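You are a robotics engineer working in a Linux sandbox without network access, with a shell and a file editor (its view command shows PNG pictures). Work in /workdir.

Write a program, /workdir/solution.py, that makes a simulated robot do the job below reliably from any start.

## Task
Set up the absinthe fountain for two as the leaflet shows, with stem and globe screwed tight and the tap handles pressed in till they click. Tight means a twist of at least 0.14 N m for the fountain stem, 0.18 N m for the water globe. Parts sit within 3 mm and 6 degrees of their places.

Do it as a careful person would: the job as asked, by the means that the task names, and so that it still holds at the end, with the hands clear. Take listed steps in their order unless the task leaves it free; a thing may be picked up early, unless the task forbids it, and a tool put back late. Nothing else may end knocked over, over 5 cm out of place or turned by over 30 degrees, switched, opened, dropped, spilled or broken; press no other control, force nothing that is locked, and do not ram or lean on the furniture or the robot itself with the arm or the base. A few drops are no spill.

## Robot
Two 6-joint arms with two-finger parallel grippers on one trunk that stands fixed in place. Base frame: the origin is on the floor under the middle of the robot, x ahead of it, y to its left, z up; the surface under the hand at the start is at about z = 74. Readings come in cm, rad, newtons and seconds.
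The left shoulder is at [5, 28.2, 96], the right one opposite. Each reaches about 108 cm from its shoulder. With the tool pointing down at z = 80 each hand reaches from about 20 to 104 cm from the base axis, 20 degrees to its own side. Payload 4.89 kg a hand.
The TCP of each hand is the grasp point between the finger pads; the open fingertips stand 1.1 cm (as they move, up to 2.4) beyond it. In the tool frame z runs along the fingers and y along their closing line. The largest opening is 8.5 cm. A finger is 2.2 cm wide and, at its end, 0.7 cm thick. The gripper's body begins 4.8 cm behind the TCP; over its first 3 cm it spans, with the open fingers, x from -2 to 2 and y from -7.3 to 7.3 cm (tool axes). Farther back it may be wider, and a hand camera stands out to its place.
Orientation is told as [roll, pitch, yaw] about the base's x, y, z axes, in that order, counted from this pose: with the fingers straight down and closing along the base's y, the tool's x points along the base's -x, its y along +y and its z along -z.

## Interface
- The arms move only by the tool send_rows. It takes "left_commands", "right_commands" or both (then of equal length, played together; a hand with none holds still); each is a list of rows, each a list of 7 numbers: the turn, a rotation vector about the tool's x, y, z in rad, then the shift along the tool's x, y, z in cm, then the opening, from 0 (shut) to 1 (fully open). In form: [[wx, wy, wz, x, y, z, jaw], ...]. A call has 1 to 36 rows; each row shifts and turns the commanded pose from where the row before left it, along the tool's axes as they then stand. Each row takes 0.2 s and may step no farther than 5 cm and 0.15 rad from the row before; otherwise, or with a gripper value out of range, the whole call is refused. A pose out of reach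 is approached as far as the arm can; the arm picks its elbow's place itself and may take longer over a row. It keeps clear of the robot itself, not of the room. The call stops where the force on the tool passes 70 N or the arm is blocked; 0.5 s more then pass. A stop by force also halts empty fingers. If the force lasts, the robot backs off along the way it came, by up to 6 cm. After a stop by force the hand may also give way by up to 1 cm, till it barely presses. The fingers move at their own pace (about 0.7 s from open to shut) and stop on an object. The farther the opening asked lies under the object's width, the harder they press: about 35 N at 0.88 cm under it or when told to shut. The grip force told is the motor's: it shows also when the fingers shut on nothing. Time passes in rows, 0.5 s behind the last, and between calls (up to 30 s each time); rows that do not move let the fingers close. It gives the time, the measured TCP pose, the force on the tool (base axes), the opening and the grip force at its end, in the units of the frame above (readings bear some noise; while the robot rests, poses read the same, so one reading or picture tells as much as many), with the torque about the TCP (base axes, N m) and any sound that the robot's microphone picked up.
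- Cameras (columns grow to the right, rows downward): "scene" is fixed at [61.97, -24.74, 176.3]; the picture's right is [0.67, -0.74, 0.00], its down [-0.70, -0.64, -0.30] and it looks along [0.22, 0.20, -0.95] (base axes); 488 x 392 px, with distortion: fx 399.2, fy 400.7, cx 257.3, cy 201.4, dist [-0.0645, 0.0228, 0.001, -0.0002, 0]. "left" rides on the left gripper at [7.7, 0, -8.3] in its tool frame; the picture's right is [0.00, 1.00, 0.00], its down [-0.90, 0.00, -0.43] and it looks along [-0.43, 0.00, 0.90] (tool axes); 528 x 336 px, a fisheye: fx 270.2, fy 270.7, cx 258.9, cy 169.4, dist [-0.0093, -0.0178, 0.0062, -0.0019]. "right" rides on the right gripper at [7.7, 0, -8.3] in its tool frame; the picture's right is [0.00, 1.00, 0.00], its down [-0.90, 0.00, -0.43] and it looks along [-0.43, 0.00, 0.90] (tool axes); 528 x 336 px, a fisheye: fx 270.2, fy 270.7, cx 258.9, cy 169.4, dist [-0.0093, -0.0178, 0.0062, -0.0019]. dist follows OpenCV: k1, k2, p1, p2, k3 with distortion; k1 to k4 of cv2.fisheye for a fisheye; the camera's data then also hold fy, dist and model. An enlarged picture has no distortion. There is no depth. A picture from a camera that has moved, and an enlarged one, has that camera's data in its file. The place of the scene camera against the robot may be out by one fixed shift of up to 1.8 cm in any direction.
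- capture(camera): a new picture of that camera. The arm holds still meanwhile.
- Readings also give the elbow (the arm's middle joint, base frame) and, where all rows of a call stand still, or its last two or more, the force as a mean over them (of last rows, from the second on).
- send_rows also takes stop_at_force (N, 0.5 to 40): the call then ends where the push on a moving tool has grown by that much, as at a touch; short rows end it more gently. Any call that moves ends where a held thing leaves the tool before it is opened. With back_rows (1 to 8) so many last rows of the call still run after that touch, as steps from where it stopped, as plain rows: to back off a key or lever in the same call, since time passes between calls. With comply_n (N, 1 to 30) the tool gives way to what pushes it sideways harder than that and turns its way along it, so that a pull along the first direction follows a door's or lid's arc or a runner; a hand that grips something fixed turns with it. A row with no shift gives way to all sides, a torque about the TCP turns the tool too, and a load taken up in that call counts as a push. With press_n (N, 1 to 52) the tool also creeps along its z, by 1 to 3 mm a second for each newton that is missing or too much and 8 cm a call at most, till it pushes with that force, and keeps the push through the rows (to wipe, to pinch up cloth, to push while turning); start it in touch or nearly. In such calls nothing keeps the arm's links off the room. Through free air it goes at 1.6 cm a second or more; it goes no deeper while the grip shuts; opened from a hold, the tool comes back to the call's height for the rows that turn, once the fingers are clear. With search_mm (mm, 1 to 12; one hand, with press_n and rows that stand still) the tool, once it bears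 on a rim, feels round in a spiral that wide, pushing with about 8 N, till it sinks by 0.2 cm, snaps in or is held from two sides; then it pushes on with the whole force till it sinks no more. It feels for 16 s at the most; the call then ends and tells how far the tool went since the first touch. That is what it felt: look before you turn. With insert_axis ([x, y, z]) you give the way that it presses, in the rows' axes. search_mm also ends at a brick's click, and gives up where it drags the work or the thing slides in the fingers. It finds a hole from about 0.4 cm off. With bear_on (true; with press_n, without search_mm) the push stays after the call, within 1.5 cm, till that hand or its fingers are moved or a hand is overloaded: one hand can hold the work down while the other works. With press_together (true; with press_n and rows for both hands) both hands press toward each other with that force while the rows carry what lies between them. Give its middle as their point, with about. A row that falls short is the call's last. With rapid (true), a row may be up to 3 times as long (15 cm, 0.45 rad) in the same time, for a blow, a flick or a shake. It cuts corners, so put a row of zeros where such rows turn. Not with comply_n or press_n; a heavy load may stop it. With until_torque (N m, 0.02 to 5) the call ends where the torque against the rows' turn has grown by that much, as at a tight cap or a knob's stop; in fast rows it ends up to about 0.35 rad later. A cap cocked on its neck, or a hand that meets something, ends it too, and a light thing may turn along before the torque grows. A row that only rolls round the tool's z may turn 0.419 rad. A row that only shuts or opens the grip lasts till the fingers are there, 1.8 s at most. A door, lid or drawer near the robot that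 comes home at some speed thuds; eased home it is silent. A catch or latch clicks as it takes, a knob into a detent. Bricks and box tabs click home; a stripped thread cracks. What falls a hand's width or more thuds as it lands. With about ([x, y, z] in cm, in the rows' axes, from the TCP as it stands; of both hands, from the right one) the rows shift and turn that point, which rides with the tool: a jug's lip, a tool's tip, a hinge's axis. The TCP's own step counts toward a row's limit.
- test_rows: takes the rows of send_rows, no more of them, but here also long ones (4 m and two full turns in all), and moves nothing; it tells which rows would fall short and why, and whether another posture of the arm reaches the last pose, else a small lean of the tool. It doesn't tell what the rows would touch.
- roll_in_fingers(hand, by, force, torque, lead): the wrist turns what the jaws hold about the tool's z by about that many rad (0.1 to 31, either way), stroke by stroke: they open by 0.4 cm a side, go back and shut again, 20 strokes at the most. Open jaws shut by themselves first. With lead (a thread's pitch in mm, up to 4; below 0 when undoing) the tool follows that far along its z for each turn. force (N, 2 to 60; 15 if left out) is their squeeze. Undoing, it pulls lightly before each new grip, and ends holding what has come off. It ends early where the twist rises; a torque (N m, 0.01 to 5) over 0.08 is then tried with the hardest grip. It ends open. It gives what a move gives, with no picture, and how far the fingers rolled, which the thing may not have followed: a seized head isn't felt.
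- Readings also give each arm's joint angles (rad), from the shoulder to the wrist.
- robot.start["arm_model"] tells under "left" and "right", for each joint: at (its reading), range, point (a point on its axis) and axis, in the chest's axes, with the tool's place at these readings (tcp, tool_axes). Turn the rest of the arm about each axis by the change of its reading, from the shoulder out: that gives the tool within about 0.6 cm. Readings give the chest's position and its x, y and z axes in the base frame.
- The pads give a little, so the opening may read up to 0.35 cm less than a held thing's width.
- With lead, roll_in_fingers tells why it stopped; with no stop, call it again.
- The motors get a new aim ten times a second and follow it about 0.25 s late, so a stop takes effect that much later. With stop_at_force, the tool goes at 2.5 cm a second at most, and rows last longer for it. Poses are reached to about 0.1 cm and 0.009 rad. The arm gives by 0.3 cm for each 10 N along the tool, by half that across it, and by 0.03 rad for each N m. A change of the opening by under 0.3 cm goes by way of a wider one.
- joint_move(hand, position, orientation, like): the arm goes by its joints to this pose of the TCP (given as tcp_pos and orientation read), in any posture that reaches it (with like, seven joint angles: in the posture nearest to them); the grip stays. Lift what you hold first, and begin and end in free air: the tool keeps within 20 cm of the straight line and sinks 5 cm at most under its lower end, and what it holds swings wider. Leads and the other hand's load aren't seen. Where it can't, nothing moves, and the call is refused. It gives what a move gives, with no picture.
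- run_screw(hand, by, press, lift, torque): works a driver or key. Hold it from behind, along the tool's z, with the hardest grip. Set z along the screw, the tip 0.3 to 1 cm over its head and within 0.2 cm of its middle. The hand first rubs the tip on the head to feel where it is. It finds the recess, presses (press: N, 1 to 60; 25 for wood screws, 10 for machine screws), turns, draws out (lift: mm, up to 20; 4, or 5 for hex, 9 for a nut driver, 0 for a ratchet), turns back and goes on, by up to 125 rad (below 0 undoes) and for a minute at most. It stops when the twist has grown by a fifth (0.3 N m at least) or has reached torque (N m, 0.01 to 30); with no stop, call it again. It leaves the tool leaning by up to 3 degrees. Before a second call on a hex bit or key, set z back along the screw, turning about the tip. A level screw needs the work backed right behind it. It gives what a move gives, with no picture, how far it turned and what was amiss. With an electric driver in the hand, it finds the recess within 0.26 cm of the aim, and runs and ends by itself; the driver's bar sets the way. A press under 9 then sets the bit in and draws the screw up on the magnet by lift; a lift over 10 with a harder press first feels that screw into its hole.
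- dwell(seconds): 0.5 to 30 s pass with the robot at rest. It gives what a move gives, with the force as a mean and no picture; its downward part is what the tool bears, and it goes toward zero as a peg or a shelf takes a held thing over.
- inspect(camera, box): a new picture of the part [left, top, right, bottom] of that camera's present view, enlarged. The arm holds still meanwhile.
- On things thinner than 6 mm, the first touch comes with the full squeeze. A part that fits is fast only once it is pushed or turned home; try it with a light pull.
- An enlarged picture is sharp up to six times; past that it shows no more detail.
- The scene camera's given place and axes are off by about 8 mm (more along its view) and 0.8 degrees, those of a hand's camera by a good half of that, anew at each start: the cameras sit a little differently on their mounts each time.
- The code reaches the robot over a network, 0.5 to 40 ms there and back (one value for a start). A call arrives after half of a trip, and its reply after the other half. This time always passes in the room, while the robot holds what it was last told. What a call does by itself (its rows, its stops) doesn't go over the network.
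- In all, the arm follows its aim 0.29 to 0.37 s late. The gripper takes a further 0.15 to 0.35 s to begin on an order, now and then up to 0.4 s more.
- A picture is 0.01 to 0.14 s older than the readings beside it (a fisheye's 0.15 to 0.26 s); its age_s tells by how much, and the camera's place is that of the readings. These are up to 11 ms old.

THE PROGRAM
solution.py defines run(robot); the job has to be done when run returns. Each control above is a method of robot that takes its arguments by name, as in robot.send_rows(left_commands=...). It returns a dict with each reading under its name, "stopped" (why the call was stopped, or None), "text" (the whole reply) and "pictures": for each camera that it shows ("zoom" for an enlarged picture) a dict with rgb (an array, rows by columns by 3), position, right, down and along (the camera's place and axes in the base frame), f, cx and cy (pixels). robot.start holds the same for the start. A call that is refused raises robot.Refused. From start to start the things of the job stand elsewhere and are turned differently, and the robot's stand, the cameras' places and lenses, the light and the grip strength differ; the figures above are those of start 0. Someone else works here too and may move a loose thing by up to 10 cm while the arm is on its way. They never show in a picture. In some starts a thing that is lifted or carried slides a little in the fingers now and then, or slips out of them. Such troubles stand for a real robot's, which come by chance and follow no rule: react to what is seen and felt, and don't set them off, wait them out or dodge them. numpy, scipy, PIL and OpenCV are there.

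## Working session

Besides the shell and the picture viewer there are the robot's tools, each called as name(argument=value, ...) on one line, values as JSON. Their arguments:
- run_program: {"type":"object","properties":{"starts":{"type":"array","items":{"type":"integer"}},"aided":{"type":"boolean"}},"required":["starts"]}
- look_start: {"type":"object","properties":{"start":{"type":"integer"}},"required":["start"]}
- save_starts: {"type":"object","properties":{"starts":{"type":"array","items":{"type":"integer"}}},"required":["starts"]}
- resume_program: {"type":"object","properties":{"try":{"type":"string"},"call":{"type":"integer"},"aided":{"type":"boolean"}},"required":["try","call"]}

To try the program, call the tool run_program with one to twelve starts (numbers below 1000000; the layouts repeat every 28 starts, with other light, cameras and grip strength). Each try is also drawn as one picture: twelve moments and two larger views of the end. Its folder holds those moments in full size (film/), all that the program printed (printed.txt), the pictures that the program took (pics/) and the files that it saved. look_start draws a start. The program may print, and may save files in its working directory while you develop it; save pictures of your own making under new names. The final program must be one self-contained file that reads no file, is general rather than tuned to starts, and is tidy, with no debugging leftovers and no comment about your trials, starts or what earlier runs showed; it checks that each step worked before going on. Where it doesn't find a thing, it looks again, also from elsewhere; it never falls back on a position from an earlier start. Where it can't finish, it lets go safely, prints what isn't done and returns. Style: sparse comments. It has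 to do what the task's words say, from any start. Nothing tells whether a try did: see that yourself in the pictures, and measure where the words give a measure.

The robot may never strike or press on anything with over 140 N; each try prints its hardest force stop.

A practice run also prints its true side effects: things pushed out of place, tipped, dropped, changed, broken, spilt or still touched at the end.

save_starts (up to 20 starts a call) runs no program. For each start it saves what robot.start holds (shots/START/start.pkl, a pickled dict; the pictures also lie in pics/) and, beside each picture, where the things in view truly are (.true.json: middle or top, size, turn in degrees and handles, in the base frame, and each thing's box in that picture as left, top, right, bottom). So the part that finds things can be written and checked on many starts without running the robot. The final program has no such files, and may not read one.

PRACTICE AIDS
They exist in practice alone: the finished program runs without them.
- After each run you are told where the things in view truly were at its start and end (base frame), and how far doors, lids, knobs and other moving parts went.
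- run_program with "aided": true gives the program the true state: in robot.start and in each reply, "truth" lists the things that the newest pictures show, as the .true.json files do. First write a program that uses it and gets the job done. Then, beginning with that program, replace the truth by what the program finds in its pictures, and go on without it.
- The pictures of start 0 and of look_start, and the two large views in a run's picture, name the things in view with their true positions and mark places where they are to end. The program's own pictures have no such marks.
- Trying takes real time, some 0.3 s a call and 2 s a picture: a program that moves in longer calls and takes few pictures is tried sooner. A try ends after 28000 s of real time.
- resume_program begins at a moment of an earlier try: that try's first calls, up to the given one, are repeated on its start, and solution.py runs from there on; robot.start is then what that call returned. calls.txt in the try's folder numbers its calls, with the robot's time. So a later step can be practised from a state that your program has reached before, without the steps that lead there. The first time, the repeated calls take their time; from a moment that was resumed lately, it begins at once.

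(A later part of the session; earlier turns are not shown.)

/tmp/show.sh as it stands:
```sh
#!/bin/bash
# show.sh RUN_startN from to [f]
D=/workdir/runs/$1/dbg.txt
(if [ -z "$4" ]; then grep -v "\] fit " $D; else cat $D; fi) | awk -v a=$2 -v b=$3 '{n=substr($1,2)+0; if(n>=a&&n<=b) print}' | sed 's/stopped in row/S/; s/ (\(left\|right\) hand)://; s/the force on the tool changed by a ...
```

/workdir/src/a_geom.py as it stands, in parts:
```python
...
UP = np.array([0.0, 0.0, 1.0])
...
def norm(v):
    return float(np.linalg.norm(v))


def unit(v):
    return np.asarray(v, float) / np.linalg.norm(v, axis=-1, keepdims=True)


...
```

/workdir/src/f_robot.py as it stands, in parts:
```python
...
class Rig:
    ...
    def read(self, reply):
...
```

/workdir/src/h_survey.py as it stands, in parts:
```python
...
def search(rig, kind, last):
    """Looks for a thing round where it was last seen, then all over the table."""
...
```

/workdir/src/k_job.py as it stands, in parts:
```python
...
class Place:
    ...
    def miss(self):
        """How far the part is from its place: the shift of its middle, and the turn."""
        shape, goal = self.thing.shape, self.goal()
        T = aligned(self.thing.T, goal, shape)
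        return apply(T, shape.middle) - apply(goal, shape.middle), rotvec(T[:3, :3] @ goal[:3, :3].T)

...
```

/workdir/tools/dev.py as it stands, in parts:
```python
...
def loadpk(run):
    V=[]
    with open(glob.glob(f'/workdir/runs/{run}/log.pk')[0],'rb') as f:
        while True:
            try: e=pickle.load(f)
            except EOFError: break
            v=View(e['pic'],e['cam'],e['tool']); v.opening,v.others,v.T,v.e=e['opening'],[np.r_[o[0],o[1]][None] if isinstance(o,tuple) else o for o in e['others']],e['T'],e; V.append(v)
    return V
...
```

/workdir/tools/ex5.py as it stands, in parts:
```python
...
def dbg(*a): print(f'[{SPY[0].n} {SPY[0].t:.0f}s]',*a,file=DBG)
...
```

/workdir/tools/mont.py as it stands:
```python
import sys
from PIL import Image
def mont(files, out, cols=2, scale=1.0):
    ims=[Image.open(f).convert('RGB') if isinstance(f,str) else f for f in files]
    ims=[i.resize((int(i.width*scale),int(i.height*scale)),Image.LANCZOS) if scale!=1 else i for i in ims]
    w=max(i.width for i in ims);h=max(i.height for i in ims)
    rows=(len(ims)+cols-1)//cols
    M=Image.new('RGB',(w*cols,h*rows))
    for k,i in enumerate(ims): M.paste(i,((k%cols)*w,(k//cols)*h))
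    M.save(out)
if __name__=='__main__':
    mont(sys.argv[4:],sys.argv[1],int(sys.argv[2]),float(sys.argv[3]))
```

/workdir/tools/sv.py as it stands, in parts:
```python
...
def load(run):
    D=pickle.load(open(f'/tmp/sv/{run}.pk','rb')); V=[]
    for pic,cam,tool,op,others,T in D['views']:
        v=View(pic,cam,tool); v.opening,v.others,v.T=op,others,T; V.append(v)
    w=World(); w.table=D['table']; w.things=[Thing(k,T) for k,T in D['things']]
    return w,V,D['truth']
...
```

```bash
cd /workdir; export OMP_NUM_THREADS=1; cat tools/dev.py | head -60; python - <<'E'
exec(open('/workdir/tools/dev.py').read())
L=loadpk('runs/013_start0/log.pk') if 0 else None
import pickle
f=open('runs/013_start0/log.pk','rb'); n=0
while True:
    try: e=pickle.load(f)
    except EOFError: break
    n+=1
    if n==144: print(e['truth'][:3])
print(n)
E
```

```text
import pickle,sys,glob,json
from PIL import Image,ImageDraw
sys.path.insert(0,'/workdir/tools')
from mont import mont
for _f in sorted(glob.glob('/workdir/src/*.py')): exec(compile(open(_f).read(),_f,'exec'))
np.set_printoptions(precision=3,suppress=True,linewidth=160)
def loadlog(run):
    L=pickle.load(open(f'/workdir/runs/{run}/log.pkl','rb'))
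    return [View(e['pic'],e['cam'],e['tool']) for e in L]
def rectify(v,origin,ex,ey,xr,yr,res,grid=1.0):
    xs=np.arange(xr[0],xr[1],res); ys=np.arange(yr[1],yr[0],-res)
    P=np.array(origin)+xs[None,:,None]*np.array(ex)+ys[:,None,None]*np.array(ey)
    uv=v.project(P).astype(np.float32)
    im=Image.fromarray(cv2.remap(v.rgb,uv[...,0],uv[...,1],cv2.INTER_CUBIC))
    d=ImageDraw.Draw(im,'RGBA')
    if grid:
        for x in np.arange(math.ceil(xr[0]/grid)*grid,xr[1],grid):
            px=(x-xr[0])/res; d.line([px,0,px,im.height],fill=(255,0,255,70)); d.text((px+2,2),f'{x:g}',fill=(255,0,0))
        for y in np.arange(math.ceil(yr[0]/grid)*grid,yr[1],grid):
            py=(yr[1]-y)/res; d.line([0,py,im.width,py],fill=(255,0,255,70)); d.text((2,py-10),f'{y:g}',fill=(255,0,0))
    return im
def side(v,foot,xr,yr,res,grid=0.5):
    d=np.array(foot)-v.T[:3,3]; d[2]=0; d=unit(d)
    return rectify(v,foot,np.cross(d,UP),UP,xr,yr,res,grid)
import time
KIND={'fountain base':'base','fountain stem':'stem','tap crossbar':'bar','tap handle':'handle','water globe':'globe','ice basket':'basket','fountain lid':'lid','absinthe glass':'glass','slotted spoon':'spoon','sugar cube':'sugar','peg board':'board','drying block':'drying block','spoon rest':'spoon rest','leaflet':'leaflet'}
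def overlay(world,v,things=None,scale=1,flip=True,crop=None):
    im=Image.fromarray(v.rgb).resize((int(v.size[0]*scale),int(v.size[1]*scale)),Image.BICUBIC); d=ImageDraw.Draw(im)
    for t in (world.things if things is None else things):
        P,_=outline(world,v,t)
        for u in (v.project(apply(t.T,P))+0.5)*scale: d.rectangle([u[0]-.5,u[1]-.5,u[0]+.5,u[1]+.5],fill=(255,0,255))
    if crop is not None:
        uv=(v.project(apply(crop.T,crop.shape.skin))+.5)*scale; c=(uv.min(0)+uv.max(0))/2; h=0.62*np.ptp(uv,axis=0).max()
        im=im.crop([*(c-h),*(c+h)]).resize((400,400),Image.BICUBIC)
    return im.rotate(180) if flip and v.T[2,1]>0 else im
def err(s,t):
    from truth import things
    c=[u for u in things(s) if KIND[u['name']]==t.kind]
    if not c: return None
    u=min(c,key=lambda u:norm(u['centre']-t.middle()))
    dy=math.degrees(wrap(yaw_of(t.T)-rad(u['yaw']),2*math.pi/t.shape.turns)) if t.shape.turns else 0
    return np.r_[t.middle()-u['centre'],dy]
def loadpk(run):
    V=[]
    with open(glob.glob(f'/workdir/runs/{run}/log.pk')[0],'rb') as f:
        while True:
            try: e=pickle.load(f)
            except EOFError: break
            v=View(e['pic'],e['cam'],e['tool']); v.opening,v.others,v.T,v.e=e['opening'],[np.r_[o[0],o[1]][None] if isinstance(o,tuple) else o for o in e['others']],e['T'],e; V.append(v)
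    return V
def world_of(v):
    w=World(); w.table=v.e['table']; w.things=[Thing(k,T) for k,T in v.e['things']]; return w
def plain(v,tag=''):
    im=Image.fromarray(v.rgb); im=im.rotate(180) if v.T[2,1]>0 else im
    ImageDraw.Draw(im).text((3,3),str(tag),fill=(255,0,255)); return im
def entry(run,call):
    with open(f'/workdir/runs/{run}/log.pk','rb') as f:
        while True:
            e=pickle.load(f)
            if e['call']>=call: return e
[{'name': 'fountain base', 'centre': [82.9, -2.0, 76.6], 'size': [29.0, 11.0, 5.2], 'yaw': -90.0, 'tilt': 0, 'foot_top_z': [74.0, 79.2]}, {'name': 'tap crossbar', 'centre': [82.9, -2.1, 94.1], 'size': [20.1, 3.6, 2.2], 'yaw': -92.0, 'tilt': 0, 'foot_top_z': [93.0, 95.2]}, {'name': 'ice basket', 'centre': [82.8, -1.9, 107.7], 'size': [5.8, 5.8, 3.9], 'yaw': -172.0, 'tilt': 0, 'foot_top_z': [105.7, 109.6]}]
274
```

```bash
cd /workdir; for s in 4 10 17; do echo == $s; grep "TROUBLE\|PLAN\|DROPPED\|DOUBT\|< screw\|done False" runs/013_start$s/dbg.txt | cut -c1-150; grep -B1 "< screw" runs/013_start$s/dbg.txt | grep twists | sed 's/, / /g' | awk '{n=NF; s=""; for(i=(n>26?n-22:4);i<=n;i++) s=s" "$i; print $1,$2,n,s}'; done
```

```text
== 4
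[37 55s] PLAN sugar right pitch 30 flip hold 0 False at [84.5, -18.4, 74.8] wall 215 cpu 62
[59 146s] PLAN sugar right pitch 22 flip hold 0 False at [80.0, -20.7, 74.8] wall 277 cpu 65
[80 196s] PLAN stem right pitch 38  hold 0 True at [106.5, -10.5, 84.4] wall 341 cpu 67
[156 421s] < screw 1.0
[174 451s] PLAN bar left pitch 38  hold 0 True at [92.9, 5.8, 75.1] wall 655 cpu 71
[204 515s] PLAN handle left pitch 38  hold 0 True at [86.8, 14.3, 75.9] wall 745 cpu 80
[240 584s] PLAN handle left pitch 22  hold 0 True at [96.5, 14.6, 75.9] wall 851 cpu 86
[267 636s] PLAN globe right pitch 38  hold 0 True at [104.7, -29.8, 80.8] wall 927 cpu 91
[333 855s] < screw 1.0
[360 898s] PLAN basket right pitch 22  hold 0 True at [75.4, 4.6, 76.0] wall 1409 cpu 101
[388 957s] PLAN lid left pitch 30  hold 0 True at [72.2, -20.0, 76.0] wall 1488 cpu 106
[414 1004s] PLAN glass right pitch 38  hold 0 True at [62.5, -11.7, 79.3] wall 1549 cpu 109
[443 1063s] PLAN glass left pitch 46  hold 0 True at [48.5, -10.1, 79.3] wall 1619 cpu 114
[470 1114s] PLAN spoon left pitch 46  hold 0 True at [61.5, 6.1, 75.2] wall 1692 cpu 117
[499 1169s] PLAN spoon left pitch 38  hold 0 True at [62.5, 12.8, 75.2] wall 1765 cpu 123
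[528 1220s] PLAN sugar left pitch 54 flip hold 0 True at [59.0, -3.1, 74.9] wall 1838 cpu 127
[556 1281s] PLAN sugar left pitch 46  hold 0 True at [50.0, -0.2, 74.8] wall 1911 cpu 130
[585 1328s] < CHECK handle seen True done False miss [-0.59, 0.88, -0.25] [-0.2, 0.1, 1.1]
[156 421s] 13  twists [0.0 0.2 0.18 0.26 0.28 0.28 0.26 0.24 0.38]
[333 855s] 8  twists [0.0 0.18 0.22 0.28]
== 10
[37 53s] PLAN stem left pitch 38  hold 0 True at [78.0, 26.4, 84.4] wall 214 cpu 64
[110 309s] < screw 1.0
[128 339s] PLAN bar left pitch 38  hold 0 True at [61.2, 5.8, 75.1] wall 519 cpu 69
[169 413s] PLAN handle left pitch 22  hold 0 True at [70.1, 9.5, 75.9] wall 623 cpu 73
[176 430s] TROUBLE handle the handle slipped out of the fingers
[176 430s] < DOUBT handle [74.9, 5.4, 98.8] err [4.79, -4.11, 22.89] yaw -56 tilt 1.6/0
[195 486s] PLAN handle left pitch 30 flip hold 0 True at [72.2, -5.0, 75.9] wall 744 cpu 114
[229 581s] < CHECK bar seen True done False miss [-0.05, -0.11, 0.07] [-0.0, -0.4, -2.4]
[231 590s] PLAN bar left pitch 38  hold 0 False at [82.9, -2.0, 94.2] wall 865 cpu 120
[249 622s] PLAN handle left pitch 46 flip hold 0 True at [69.1, 17.7, 75.2] wall 913 cpu 123
[280 682s] PLAN globe left pitch 103  hold 1 False at [105.8, 30.3, 79.3] wall 996 cpu 134
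[310 758s] PLAN globe right pitch 38  hold 0 True at [65.9, 1.0, 79.0] wall 1091 cpu 138
[399 1001s] < screw 1.0
[426 1046s] PLAN basket left pitch 22  hold 0 True at [67.3, -13.5, 76.0] wall 1607 cpu 146
[457 1103s] PLAN lid left pitch 54 flip hold 0 True at [95.6, -1.2, 76.0] wall 1688 cpu 150
[487 1158s] PLAN glass right pitch 46 flip hold 0 True at [95.5, -13.3, 79.3] wall 1761 cpu 155
[511 1215s] < CHECK glass seen True done False miss [-0.17, -0.12, 0.04] [0.1, 1.3, 0.0]
[521 1234s] < CHECK glass seen True done False miss [-0.04, -0.17, 0.05] [-0.3, 0.7, 0.0]
[523 1243s] PLAN glass left pitch 46  hold 0 True at [82.9, 7.5, 81.2] wall 1869 cpu 165
[551 1287s] PLAN glass right pitch 46  hold 0 True at [84.9, -29.9, 79.3] wall 1930 cpu 169
[581 1338s] PLAN spoon right pitch 38  hold 0 True at [74.8, -34.4, 75.2] wall 2005 cpu 173
[610 1391s] PLAN spoon right pitch 38  hold 0 True at [68.0, -33.5, 75.2] wall 2087 cpu 177
[638 1440s] PLAN sugar left pitch 46  hold 0 True at [60.0, -11.3, 74.8] wall 2173 cpu 183
[668 1492s] PLAN sugar right pitch 38  hold 0 True at [84.3, -39.2, 74.8] wall 2255 cpu 185
[110 309s] 15  twists [0.0 0.19 0.22 0.23 0.21 0.26 0.19 0.21 0.25 0.31 0.38]
[399 1001s] 8  twists [0.0 0.18 0.23 0.29]
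== 17
[37 56s] PLAN sugar right pitch 30  hold 0 False at [92.3, 0.0, 74.8] wall 218 cpu 63
[62 170s] PLAN stem left pitch 38  hold 0 True at [77.1, 29.5, 84.4] wall 301 cpu 68
[146 390s] < screw 1.0
[164 420s] PLAN bar left pitch 38  hold 0 True at [66.3, 9.8, 75.1] wall 624 cpu 72
[194 481s] PLAN handle left pitch 22  hold 0 True at [74.2, 40.9, 75.9] wall 711 cpu 76
[227 542s] PLAN handle left pitch 30  hold 0 True at [66.8, 47.5, 75.9] wall 798 cpu 81
[255 596s] PLAN globe left pitch 112  hold 1 False at [102.9, 28.2, 79.1] wall 893 cpu 96
[280 664s] PLAN globe left pitch 38  hold 0 True at [66.0, 15.0, 79.1] wall 981 cpu 102
[291 705s] TROUBLE globe the globe cannot be put down as it sits in the fingers
[305 737s] PLAN globe left pitch 38  hold 0 True at [66.0, 15.1, 80.9] wall 1081 cpu 111
[370 944s] < screw 1.0
[381 963s] < CHECK bar seen True done False miss [-0.01, -0.08, 0.11] [0.1, -0.2, -1.8]
[383 971s] TROUBLE bar no hand can get at the bar
[407 1004s] PLAN basket left pitch 22  hold 0 True at [62.6, -5.2, 76.0] wall 1576 cpu 119
[440 1063s] PLAN lid left pitch 22  hold 0 True at [72.1, -7.8, 76.0] wall 1651 cpu 123
[467 1112s] PLAN glass left pitch 46  hold 0 True at [82.7, -23.7, 79.3] wall 1723 cpu 127
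[493 1163s] < CHECK glass seen True done False miss [0.01, -0.17, 0.01] [-0.1, -0.0, 0.0]
[509 1190s] PLAN glass right pitch 46  hold 0 True at [92.2, -28.4, 79.3] wall 1827 cpu 132
[535 1236s] PLAN spoon right pitch 38  hold 0 True at [72.4, -25.3, 75.2] wall 1888 cpu 136
[569 1297s] PLAN spoon right pitch 38  hold 0 True at [65.7, -24.0, 75.2] wall 1975 cpu 140
[608 1360s] PLAN sugar left pitch 46  hold 0 True at [63.0, 3.1, 74.8] wall 2069 cpu 146
[636 1413s] PLAN sugar right pitch 46  hold 0 True at [91.3, -19.2, 74.8] wall 2154 cpu 148
[690 1484s] < CHECK glass seen True done False miss [0.08, -0.23, -0.07] [-0.0, -0.2, -0.0]
[694 1484s] < CHECK spoon seen True done False miss [-0.16, 0.01, -0.01] [0.2, -0.2, 0.3]
[698 1484s] < CHECK sugar seen True done False miss [0.26, 0.04, -0.02] [-0.2, -0.0, 0.3]
[708 1515s] < CHECK glass seen True done False miss [-0.08, -0.15, -0.0] [0.2, -0.7, -0.0]
[710 1525s] TROUBLE glass the glass cannot be taken to its place as it was seen
[710 1525s] < DOUBT glass [83.1, 12.5, 81.1] err [-0.03, -0.09, 0.04] yaw 0 tilt 0.1/0
[728 1581s] < CHECK spoon seen True done False miss [0.08, -0.17, -0.12] [0.3, -0.7, 0.6]
[730 1590s] PLAN spoon left pitch 38  hold 0 True at [80.6, 12.5, 86.4] wall 2503 cpu 242
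[146 390s] 25  twists [0.0 0.16 0.12 0.22 0.23 0.24 0.26 0.22 0.23 0.24 0.28 0.27 0.25 0.19 0.18 0.12 0.09 0.09 0.12 0.15 0.26]
[370 944s] 8  twists [0.0 0.2 0.24 0.3]
```

```bash
cd /workdir; export OMP_NUM_THREADS=1; grep -ho "heard[^|]*" runs/013_start*/dbg.txt | cut -c1-60 | sort | uniq -c; cat > /tmp/g1.py <<'E'
exec(open('/workdir/tools/dev.py').read())
import re,sys
for run in sys.argv[1:]:
    E=[]
    with open(f'runs/{run}/log.pk','rb') as f:
        while True:
            try: e=pickle.load(f)
            except EOFError: break
            e.pop('pic'); E.append(e)
    hand=None; put=None
    for l in open(f'runs/{run}/dbg.txt'):
        n=int(l[1:].split()[0]) if l[0]=='[' else 0
        if 'PLAN' in l: w=l.split(); kind,hand=w[3],w[4]; put=None
        if '> measure_load' in l: put=n
        m=re.search(r'CHECK (\w+) seen \w+ done (\w+) miss (\[.*?\]) (\[.*?\])',l)
        if m and put and m[1] in('glass','spoon','sugar') and m[1]==kind:
            e=[e for e in E if e['call']>put and e['cam']==hand][0]
            z=e['tool'][:3,2]; a=unit(z*[1,1,0]); b=np.cross(UP,a); miss=np.array(eval(m[3])); t=np.array(eval(m[4]))
            print(run,n,kind,hand,f'pitch {math.degrees(math.acos(-z[2])):.0f} az {math.degrees(math.atan2(a[1],a[0])):.0f} along {miss@a:.2f} across {miss@b:.2f} z {miss[2]:.2f} tilt {t@a:.1f} {t@b:.1f}',m[2]); put=None
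E
python /tmp/g1.py 013_start0 013_start4 013_start10 013_start17 012_start0 012_start4 012_start10 2>&1 | sort -k3,3 -s
```

```text
      7 heard: snap
      1 heard: snap stopped in row 26 (left hand): the force on the 
      1 heard: thud stopped in row 12 (left hand): the held thing le
013_start0 574 glass right pitch 45 az 31 along -0.21 across 0.11 z 0.02 tilt 0.0 0.6 False
013_start0 608 glass right pitch 46 az 32 along -0.15 across -0.07 z 0.04 tilt -0.2 0.4 True
013_start0 648 glass left pitch 47 az -60 along -0.08 across -0.07 z 0.02 tilt 0.6 -0.3 True
013_start4 437 glass right pitch 37 az 90 along -0.01 across -0.03 z 0.01 tilt 0.1 -0.6 True
013_start4 464 glass left pitch 46 az -60 along 0.00 across -0.04 z -0.03 tilt 0.3 0.1 True
013_start10 511 glass right pitch 44 az -32 along -0.08 across -0.19 z 0.04 tilt -0.6 1.2 False
013_start10 545 glass left pitch 47 az -61 along 0.02 across 0.02 z 0.03 tilt 0.2 -0.2 True
013_start10 575 glass right pitch 46 az 29 along -0.02 across 0.03 z -0.02 tilt -0.1 -0.3 True
013_start17 493 glass left pitch 47 az -61 along 0.15 across -0.07 z 0.01 tilt -0.0 -0.1 False
013_start17 529 glass right pitch 45 az 29 along -0.10 across 0.08 z -0.00 tilt -0.1 -0.3 True
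012_start0 636 glass right pitch 46 az 29 along -0.03 across -0.01 z -0.04 tilt 0.1 0.4 True
012_start0 667 glass left pitch 46 az -61 along 0.06 across -0.12 z -0.00 tilt 0.5 0.3 True
012_start4 533 glass left pitch 62 az -90 along -0.14 across -0.07 z 0.01 tilt 0.4 -0.4 True
012_start4 560 glass left pitch 46 az -60 along -0.11 across -0.09 z -0.03 tilt 0.3 0.3 True
012_start10 551 glass right pitch 48 az -20 along -0.05 across -0.08 z -0.11 tilt 0.0 -0.1 True
012_start10 598 glass right pitch 53 az 54 along 0.00 across 0.19 z -0.08 tilt -0.4 -0.3 True
013_start0 678 spoon right pitch 37 az -0 along -0.32 across -0.05 z 0.00 tilt 0.0 -0.5 False
013_start0 745 spoon left pitch 37 az 1 along -0.04 across -0.06 z 0.04 tilt -0.0 -0.2 True
013_start0 786 spoon right pitch 36 az -0 along -0.02 across -0.03 z -0.03 tilt 0.0 -0.4 True
013_start4 492 spoon left pitch 47 az -90 along -0.07 across 0.01 z 0.05 tilt 0.0 0.7 True
013_start4 521 spoon left pitch 39 az -89 along -0.03 across -0.01 z 0.06 tilt 0.1 0.4 True
013_start10 603 spoon right pitch 39 az -2 along -0.07 across 0.01 z -0.03 tilt 0.1 -0.4 True
013_start10 631 spoon right pitch 37 az 1 along 0.02 across -0.00 z -0.04 tilt 0.1 -0.2 True
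013_start17 562 spoon right pitch 37 az -1 along -0.04 across -0.04 z -0.04 tilt 0.1 -0.2 True
013_start17 601 spoon right pitch 39 az -0 along 0.03 across -0.10 z 0.00 tilt 0.2 -0.1 True
013_start17 749 spoon left pitch 39 az -1 along -0.09 across -0.01 z 0.05 tilt 0.1 -0.3 True
012_start0 690 spoon right pitch 1 az 162 along -0.08 across -0.07 z -0.04 tilt -0.7 0.1 True
012_start0 717 spoon right pitch 37 az -1 along -0.03 across 0.03 z -0.10 tilt 0.8 -0.6 True
012_start4 588 spoon left pitch 45 az -89 along 0.06 across 0.01 z 0.03 tilt -0.2 0.4 True
012_start4 613 spoon left pitch 39 az -88 along 0.12 across 0.13 z -0.01 tilt 0.3 -0.1 True
012_start10 622 spoon right pitch 37 az -7 along -0.03 across -0.02 z -0.08 tilt 0.6 -0.3 True
012_start10 672 spoon right pitch 30 az -7 along 0.07 across -0.00 z -0.01 tilt 0.5 -0.3 True
013_start0 818 sugar right pitch 37 az 89 along -0.01 across 0.13 z -0.09 tilt -0.2 -0.1 True
013_start0 856 sugar right pitch 52 az 1 along 0.02 across 0.02 z -0.07 tilt -0.3 -0.3 True
013_start4 549 sugar left pitch 54 az -90 along 0.05 across 0.05 z -0.07 tilt -0.1 -0.3 True
013_start4 576 sugar left pitch 45 az -0 along -0.04 across -0.01 z -0.07 tilt 0.0 -0.3 True
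013_start10 661 sugar left pitch 47 az -93 along 0.06 across -0.02 z -0.07 tilt 0.2 -0.6 True
013_start10 692 sugar right pitch 36 az 90 along -0.04 across 0.11 z -0.07 tilt -0.3 -0.2 True
013_start17 629 sugar left pitch 43 az -92 along -0.04 across 0.07 z -0.01 tilt 0.0 -0.2 True
013_start17 661 sugar right pitch 45 az 89 along 0.06 across 0.00 z -0.06 tilt 0.0 -0.3 True
012_start0 746 sugar right pitch 46 az 89 along 0.09 across -0.15 z -0.04 tilt -1.2 -1.3 True
012_start4 642 sugar left pitch 53 az -90 along -0.10 across -0.07 z -0.10 tilt 0.7 -1.8 True
012_start4 667 sugar left pitch 46 az -1 along -0.02 across 0.02 z -0.08 tilt 0.0 -1.1 True
012_start10 698 sugar left pitch 41 az -4 along -0.03 across -0.03 z -0.04 tilt -0.5 -0.2 True
012_start10 722 sugar right pitch 53 az 84 along 0.01 across 0.02 z -0.04 tilt -1.0 -0.6 True
```

```bash
cd /workdir; W=150 /tmp/show.sh 013_start0 660 678 f | awk '!/fit/ || !(s[$1 $4]++>1)' | cut -c1-150
```

```text
[660 1382s] . r 1 [78.34 -35.5 77.15] F [0.2 -0.2 0.0] T [0.01 0.01 0.0] w 0.96 35.3 
[661 1384s] . r 9 f12 [78.36 -35.49 79.59] F [0.0 0.2 -0.4] T [-0.01 -0.04 0.02] w 0.96 34.5 
[661 1384s] > put
[662 1390s] . r 28 [77.19 -11.62 90.05] F [-0.1 0.2 -0.3] T [0.02 0.01 0.0] w 0.96 34.9 
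[662 1390s] > watch
[663 1394s] . l 17 [75.55 6.46 97.67] F [0.0 -0.2 0.0] T [0.02 0.02 -0.03] w 8.51 0.1 
[663 1394s] < watch True
[663 1394s] > measure_load
[665 1394s] fit spoon [160 161] share 0.46 moved [0.07 0.02 0.03] 0.9deg err [-0.07 -0.02 -0.09] yaw -0 tilt 0.3/1
[665 1394s] fit spoon [160 161] share 0.24 moved [-0.02 0.04 0.09] 1.6deg err [-0.64 -0.01 -0.39] yaw -1 tilt 0.9/1
[665 1394s] fit glass [160 161] share 0.46 moved [0.01 -0.12 -0.06] 0.2deg err [0.03 0.0 0.04] yaw 0 tilt 0.9/0
[665 1394s] fit glass [160 161] share 0.34 moved [-0.27 -0.09 -0.03] 0.1deg err [0.16 0.03 0.07] yaw 0 tilt 1.0/0
[666 1398s] . r 5 f5 [76.74 -11.73 89.14] F [-0.1 -0.3 0.1] T [0.01 0.02 0.0] w 0.96 35.5 
[666 1398s] > measure_load
[668 1398s] fit spoon [162 163] share 0.49 moved [-0.08 0.0 0.02] 0.1deg err [0.29 -0.04 -0.16] yaw -0 tilt 0.6/1
[668 1398s] fit spoon [162 163] share 0.32 moved [0.04 0.0 0.32] 1.2deg err [-0.07 -0.04 -0.23] yaw -0 tilt 1.3/1
[668 1398s] fit glass [162 163] share 0.48 moved [0.01 0.01 -0.02] 0.1deg err [0.04 0.01 0.03] yaw 0 tilt 0.8/0
[668 1398s] fit glass [162 163] share 0.46 moved [-0.37 0.01 -0.01] 0.1deg err [0.06 0.01 0.03] yaw 0 tilt 0.8/0
[669 1401s] . r 3 f5 [76.83 -11.66 88.81] F [-0.0 0.0 0.1] T [0.02 0.02 0.02] w 0.96 34.9 
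[670 1403s] . r 3 [76.8 -11.81 88.82] F [0.1 -0.2 -0.4] T [-0.04 0.0 0.0] w 0.96 34.9 
[671 1404s] . r 3 [76.8 -11.81 88.82] F [0.2 0.0 0.1] T [0.03 0.01 0.0] w 0.96 35.1 
[672 1405s] . r 3 [76.83 -11.67 88.78] F [0.2 -0.1 -0.3] T [-0.01 0.01 0.0] w 0.96 34.3 
[673 1406s] . r 3 [76.82 -11.81 88.87] F [0.1 0.1 -0.0] T [-0.03 0.0 0.03] w 0.96 34.1 
[673 1406s] > bed
[674 1408s] . r 6 f3 [76.82 -11.82 88.57] F [0.1 -0.1 -0.3] T [0.0 -0.01 0.0] w 0.96 35.1 
[674 1408s] < bed 0.108
[674 1408s] > let_go
[675 1410s] . r 1 [76.82 -11.82 88.58] F [0.2 -0.0 -0.0] T [-0.03 0.0 0.0] w 2.33 0.0 
[676 1413s] . r 16 f2.5 [72.66 -11.74 94.1] F [-0.3 -0.0 -0.1] T [0.01 0.0 -0.01] w 2.33 0.2 
[676 1413s] > check
[678 1413s] fit glass [164 165] share 0.47 moved [0.01 0.01 -0.0] 0.0deg err [0.05 0.02 0.02] yaw 0 tilt 0.8/0
[678 1413s] fit glass [164 165] share 0.45 moved [-0.37 0.02 0.01] 0.0deg err [0.07 0.03 0.03] yaw 0 tilt 0.8/0
[678 1413s] fit spoon [164 165] share 0.63 moved [-0.31 -0.04 -0.0] 0.5deg err [-0.06 0.0 -0.04] yaw 0 tilt 0.3/0
[678 1413s] < CHECK spoon seen True done False miss [-0.32 -0.05 0.0] [-0.0 -0.5 0.1]
```

```bash
cd /workdir; cat > /tmp/g2.py <<'E'
import re,glob,numpy as np,itertools,sys
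rows=[]
for f in sorted(glob.glob('runs/013_start*/dbg.txt')+glob.glob('runs/012_start*/dbg.txt')):
    L=[]
    for l in open(f):
        m=re.match(r'\[(\d+) \d+s\] fit (\w+) (\[.*?\]) share ([\d.]+) moved .* err (\[.*?\]) yaw (\S+) tilt ([\d.]+)/(\d+)',l)
        if m: L.append((m[1],m[2],m[3],float(m[4]),np.linalg.norm(eval(m[5])),abs(float(m[7])-float(m[8]))))
    for k,g in itertools.groupby(L,key=lambda r:r[:3]):
        g=list(g)
        if len(g)>1:
            b=max(g[1:],key=lambda r:r[3])
            if b[3]>g[0][3]+0.015 and min(b[4],g[0][4])<1: rows.append((round(b[3]-g[0][3],2),f[5:16],k[0],k[1],g[0][3],round(g[0][4],2),round(b[4],2)))
for r in sorted(rows): print(*r, 'WORSE' if r[-1]>r[-2]+0.07 else 'better' if r[-1]<r[-2]-0.07 else '')
E
python /tmp/g2.py | head -70
```

```text
0.02 012_start0/ 475 globe 0.31 0.32 0.1 better
0.02 012_start0/ 657 glass 0.38 0.22 0.43 WORSE
0.02 012_start10 354 stem 0.49 0.32 0.31 
0.02 012_start10 577 glass 0.41 0.16 0.34 WORSE
0.02 012_start10 613 glass 0.35 0.12 0.09 
0.02 012_start10 616 glass 0.33 0.12 0.09 
0.02 012_start4/ 607 glass 0.28 0.07 0.25 WORSE
0.02 013_start0/ 778 glass 0.42 0.11 0.09 
0.02 013_start0/ 865 bar 0.49 0.09 0.11 
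0.02 013_start10 521 glass 0.46 0.1 0.11 
0.02 013_start17 48 sugar 0.42 0.09 0.09 
0.02 013_start17 688 basket 0.36 0.1 0.09 
0.02 013_start17 690 base 0.46 0.16 0.22 
0.02 013_start17 740 spoon 0.36 0.14 0.34 WORSE
0.02 013_start4/ 566 sugar 0.48 0.09 0.04 
0.02 013_start4/ 593 basket 0.49 0.06 0.05 
0.03 012_start0/ 545 globe 0.31 0.32 0.08 better
0.03 012_start10 471 globe 0.35 0.19 0.07 better
0.03 012_start10 716 sugar 0.49 0.12 0.14 
0.03 012_start4/ 613 glass 0.3 0.08 0.21 WORSE
0.03 012_start6/ 714 glass 0.36 0.16 0.1 
0.03 013_start0/ 665 spoon 0.46 0.12 0.37 WORSE
0.03 013_start0/ 871 globe 0.46 0.04 0.09 
0.03 013_start10 648 sugar 0.49 0.14 0.19 
0.03 013_start10 707 globe 0.43 0.07 0.13 
0.03 013_start4/ 587 handle 0.33 0.15 0.21 
0.04 012_start11 565 globe 0.34 0.2 0.41 WORSE
0.04 012_start11 635 globe 0.37 0.22 0.38 WORSE
0.04 013_start0/ 893 glass 0.42 0.04 0.09 
0.04 013_start10 703 handle 0.4 0.2 0.24 
0.05 012_start0/ 583 stem 0.49 0.15 0.31 WORSE
0.05 012_start10 238 globe 0.46 0.13 0.11 
0.05 012_start11 598 globe 0.36 0.2 0.37 WORSE
0.05 013_start0/ 266 stem 0.44 0.18 0.33 WORSE
0.05 013_start4/ 613 handle 0.38 0.1 0.14 
0.06 012_start10 251 stem 0.36 0.12 0.49 WORSE
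0.06 012_start11 561 globe 0.34 0.23 0.32 WORSE
0.06 012_start11 738 base 0.44 0.09 0.15 
0.06 012_start6/ 631 globe 0.36 0.2 0.11 better
0.07 012_start11 199 handle 0.36 0.12 0.06 
0.07 012_start4/ 403 handle 0.37 0.14 0.07 
0.07 012_start6/ 607 bar 0.28 0.1 0.1 
0.08 012_start0/ 583 globe 0.18 2.11 0.41 better
0.08 012_start10 589 glass 0.4 0.24 0.05 better
0.08 012_start4/ 449 handle 0.36 0.15 0.04 better
0.08 012_start6/ 615 bar 0.41 0.12 0.12 
0.09 012_start10 227 globe 0.21 0.54 0.23 better
0.1 012_start11 777 glass 0.28 0.32 0.04 better
0.11 012_start11 245 handle 0.33 0.16 0.08 better
0.11 013_start4/ 445 glass 0.4 0.18 0.08 better
0.12 012_start6/ 235 handle 0.33 1.44 0.21 better
0.13 012_start6/ 340 handle 0.2 1.39 0.13 better
0.15 012_start0/ 275 handle 0.1 0.92 0.25 better
0.15 012_start10 247 globe 0.26 0.19 0.09 better
0.15 012_start10 447 bar 0.22 0.08 0.08 
0.15 013_start10 625 spoon 0.39 0.64 0.09 better
0.16 012_start0/ 369 handle 0.2 0.52 0.16 better
0.17 012_start0/ 416 handle 0.22 0.44 0.12 better
0.17 012_start10 687 sugar 0.33 0.13 0.09 
0.18 012_start10 340 globe 0.31 0.41 0.18 better
0.19 012_start6/ 387 handle 0.29 0.21 0.11 better
0.19 013_start10 707 basket 0.3 0.28 0.11 better
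0.19 013_start4/ 585 handle 0.06 0.3 1.07 WORSE
0.2 012_start0/ 229 handle 0.1 0.98 0.15 better
0.2 012_start11 341 handle 0.31 0.24 0.15 better
0.2 012_start17 384 handle 0.28 0.24 0.12 better
0.22 012_start11 387 handle 0.32 0.22 0.05 better
0.22 013_start10 290 globe 0.38 0.24 0.16 better
0.24 012_start10 349 stem 0.21 0.42 0.37 
0.24 012_start4/ 305 handle 0.12 0.69 0.12 better
```

```bash
cd /workdir; for r in 012_start0 012_start4 012_start6 012_start10 012_start11 012_start17; do grep PLAN runs/$r/dbg.txt | awk '{printf "%s%s:%s(w%s c%s) ", $1,$2,$4,$(NF-2),$NF}' | cut -c1-330; echo; done; nproc; free -m
```

```text
[3555s]:stem(w370 c88) [131353s]:bar(w837 c94) [172434s]:handle(w969 c98) [231549s]:handle(w1121 c101) [277637s]:handle(w1231 c104) [317706s]:handle(w1330 c107) [371815s]:handle(w1472 c112) [418907s]:handle(w1599 c115) [458977s]:globe(w1685 c118) [5551137s]:globe(w1904 c127) [5731192s]:globe(w1964 c142) [6151293s]:glass(w2083 c1

[3556s]:sugar(w387 c86) [54148s]:sugar(w481 c88) [72194s]:stem(w561 c91) [167442s]:bar(w976 c95) [207516s]:handle(w1086 c99) [261623s]:handle(w1221 c102) [307716s]:handle(w1340 c105) [348790s]:handle(w1437 c106) [405898s]:handle(w1586 c110) [451987s]:handle(w1699 c113) [4911058s]:globe(w1787 c115) [5131110s]:glass(w1863 c131) [5

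[3553s]:sugar(w374 c82) [54146s]:stem(w474 c85) [149407s]:bar(w934 c89) [179468s]:handle(w1024 c91) [237582s]:handle(w1172 c93) [286678s]:handle(w1293 c97) [342792s]:handle(w1454 c100) [389887s]:handle(w1582 c103) [431962s]:globe(w1680 c105) [6351422s]:basket(w2386 c120) [6611481s]:lid(w2466 c126) [6881534s]:glass(w2532 c128) [7

[3553s]:stem(w392 c89) [129347s]:bar(w858 c93) [184446s]:handle(w1009 c96) [216508s]:globe(w1118 c116) [236573s]:globe(w1189 c119) [338739s]:globe(w1456 c131) [4751071s]:basket(w1993 c146) [4991122s]:lid(w2051 c150) [5271174s]:glass(w2113 c155) [5551233s]:glass(w2183 c161) [5781298s]:glass(w2248 c167) [6021351s]:spoon(w2318 c171

[3556s]:stem(w373 c91) [115325s]:bar(w817 c95) [143383s]:handle(w908 c97) [201492s]:handle(w1062 c100) [247580s]:handle(w1170 c102) [287650s]:handle(w1261 c104) [343762s]:handle(w1415 c109) [389845s]:handle(w1528 c111) [430914s]:globe(w1625 c113) [5631225s]:globe(w2095 c120) [6001299s]:globe(w2184 c124) [6401374s]:basket(w2277 c

[3554s]:sugar(w367 c86) [55168s]:stem(w495 c91) [148408s]:bar(w931 c95) [179471s]:handle(w1027 c96) [237579s]:handle(w1168 c100) [283668s]:handle(w1279 c103) [323738s]:handle(w1375 c104) [386856s]:handle(w1533 c109) [432943s]:handle(w1651 c112) [4721012s]:globe(w1735 c117) 

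2
               total        used        free      shared  buff/cache   available
Mem:            3987         360        2482          13        1371        3626
Swap:              0           0           0
```

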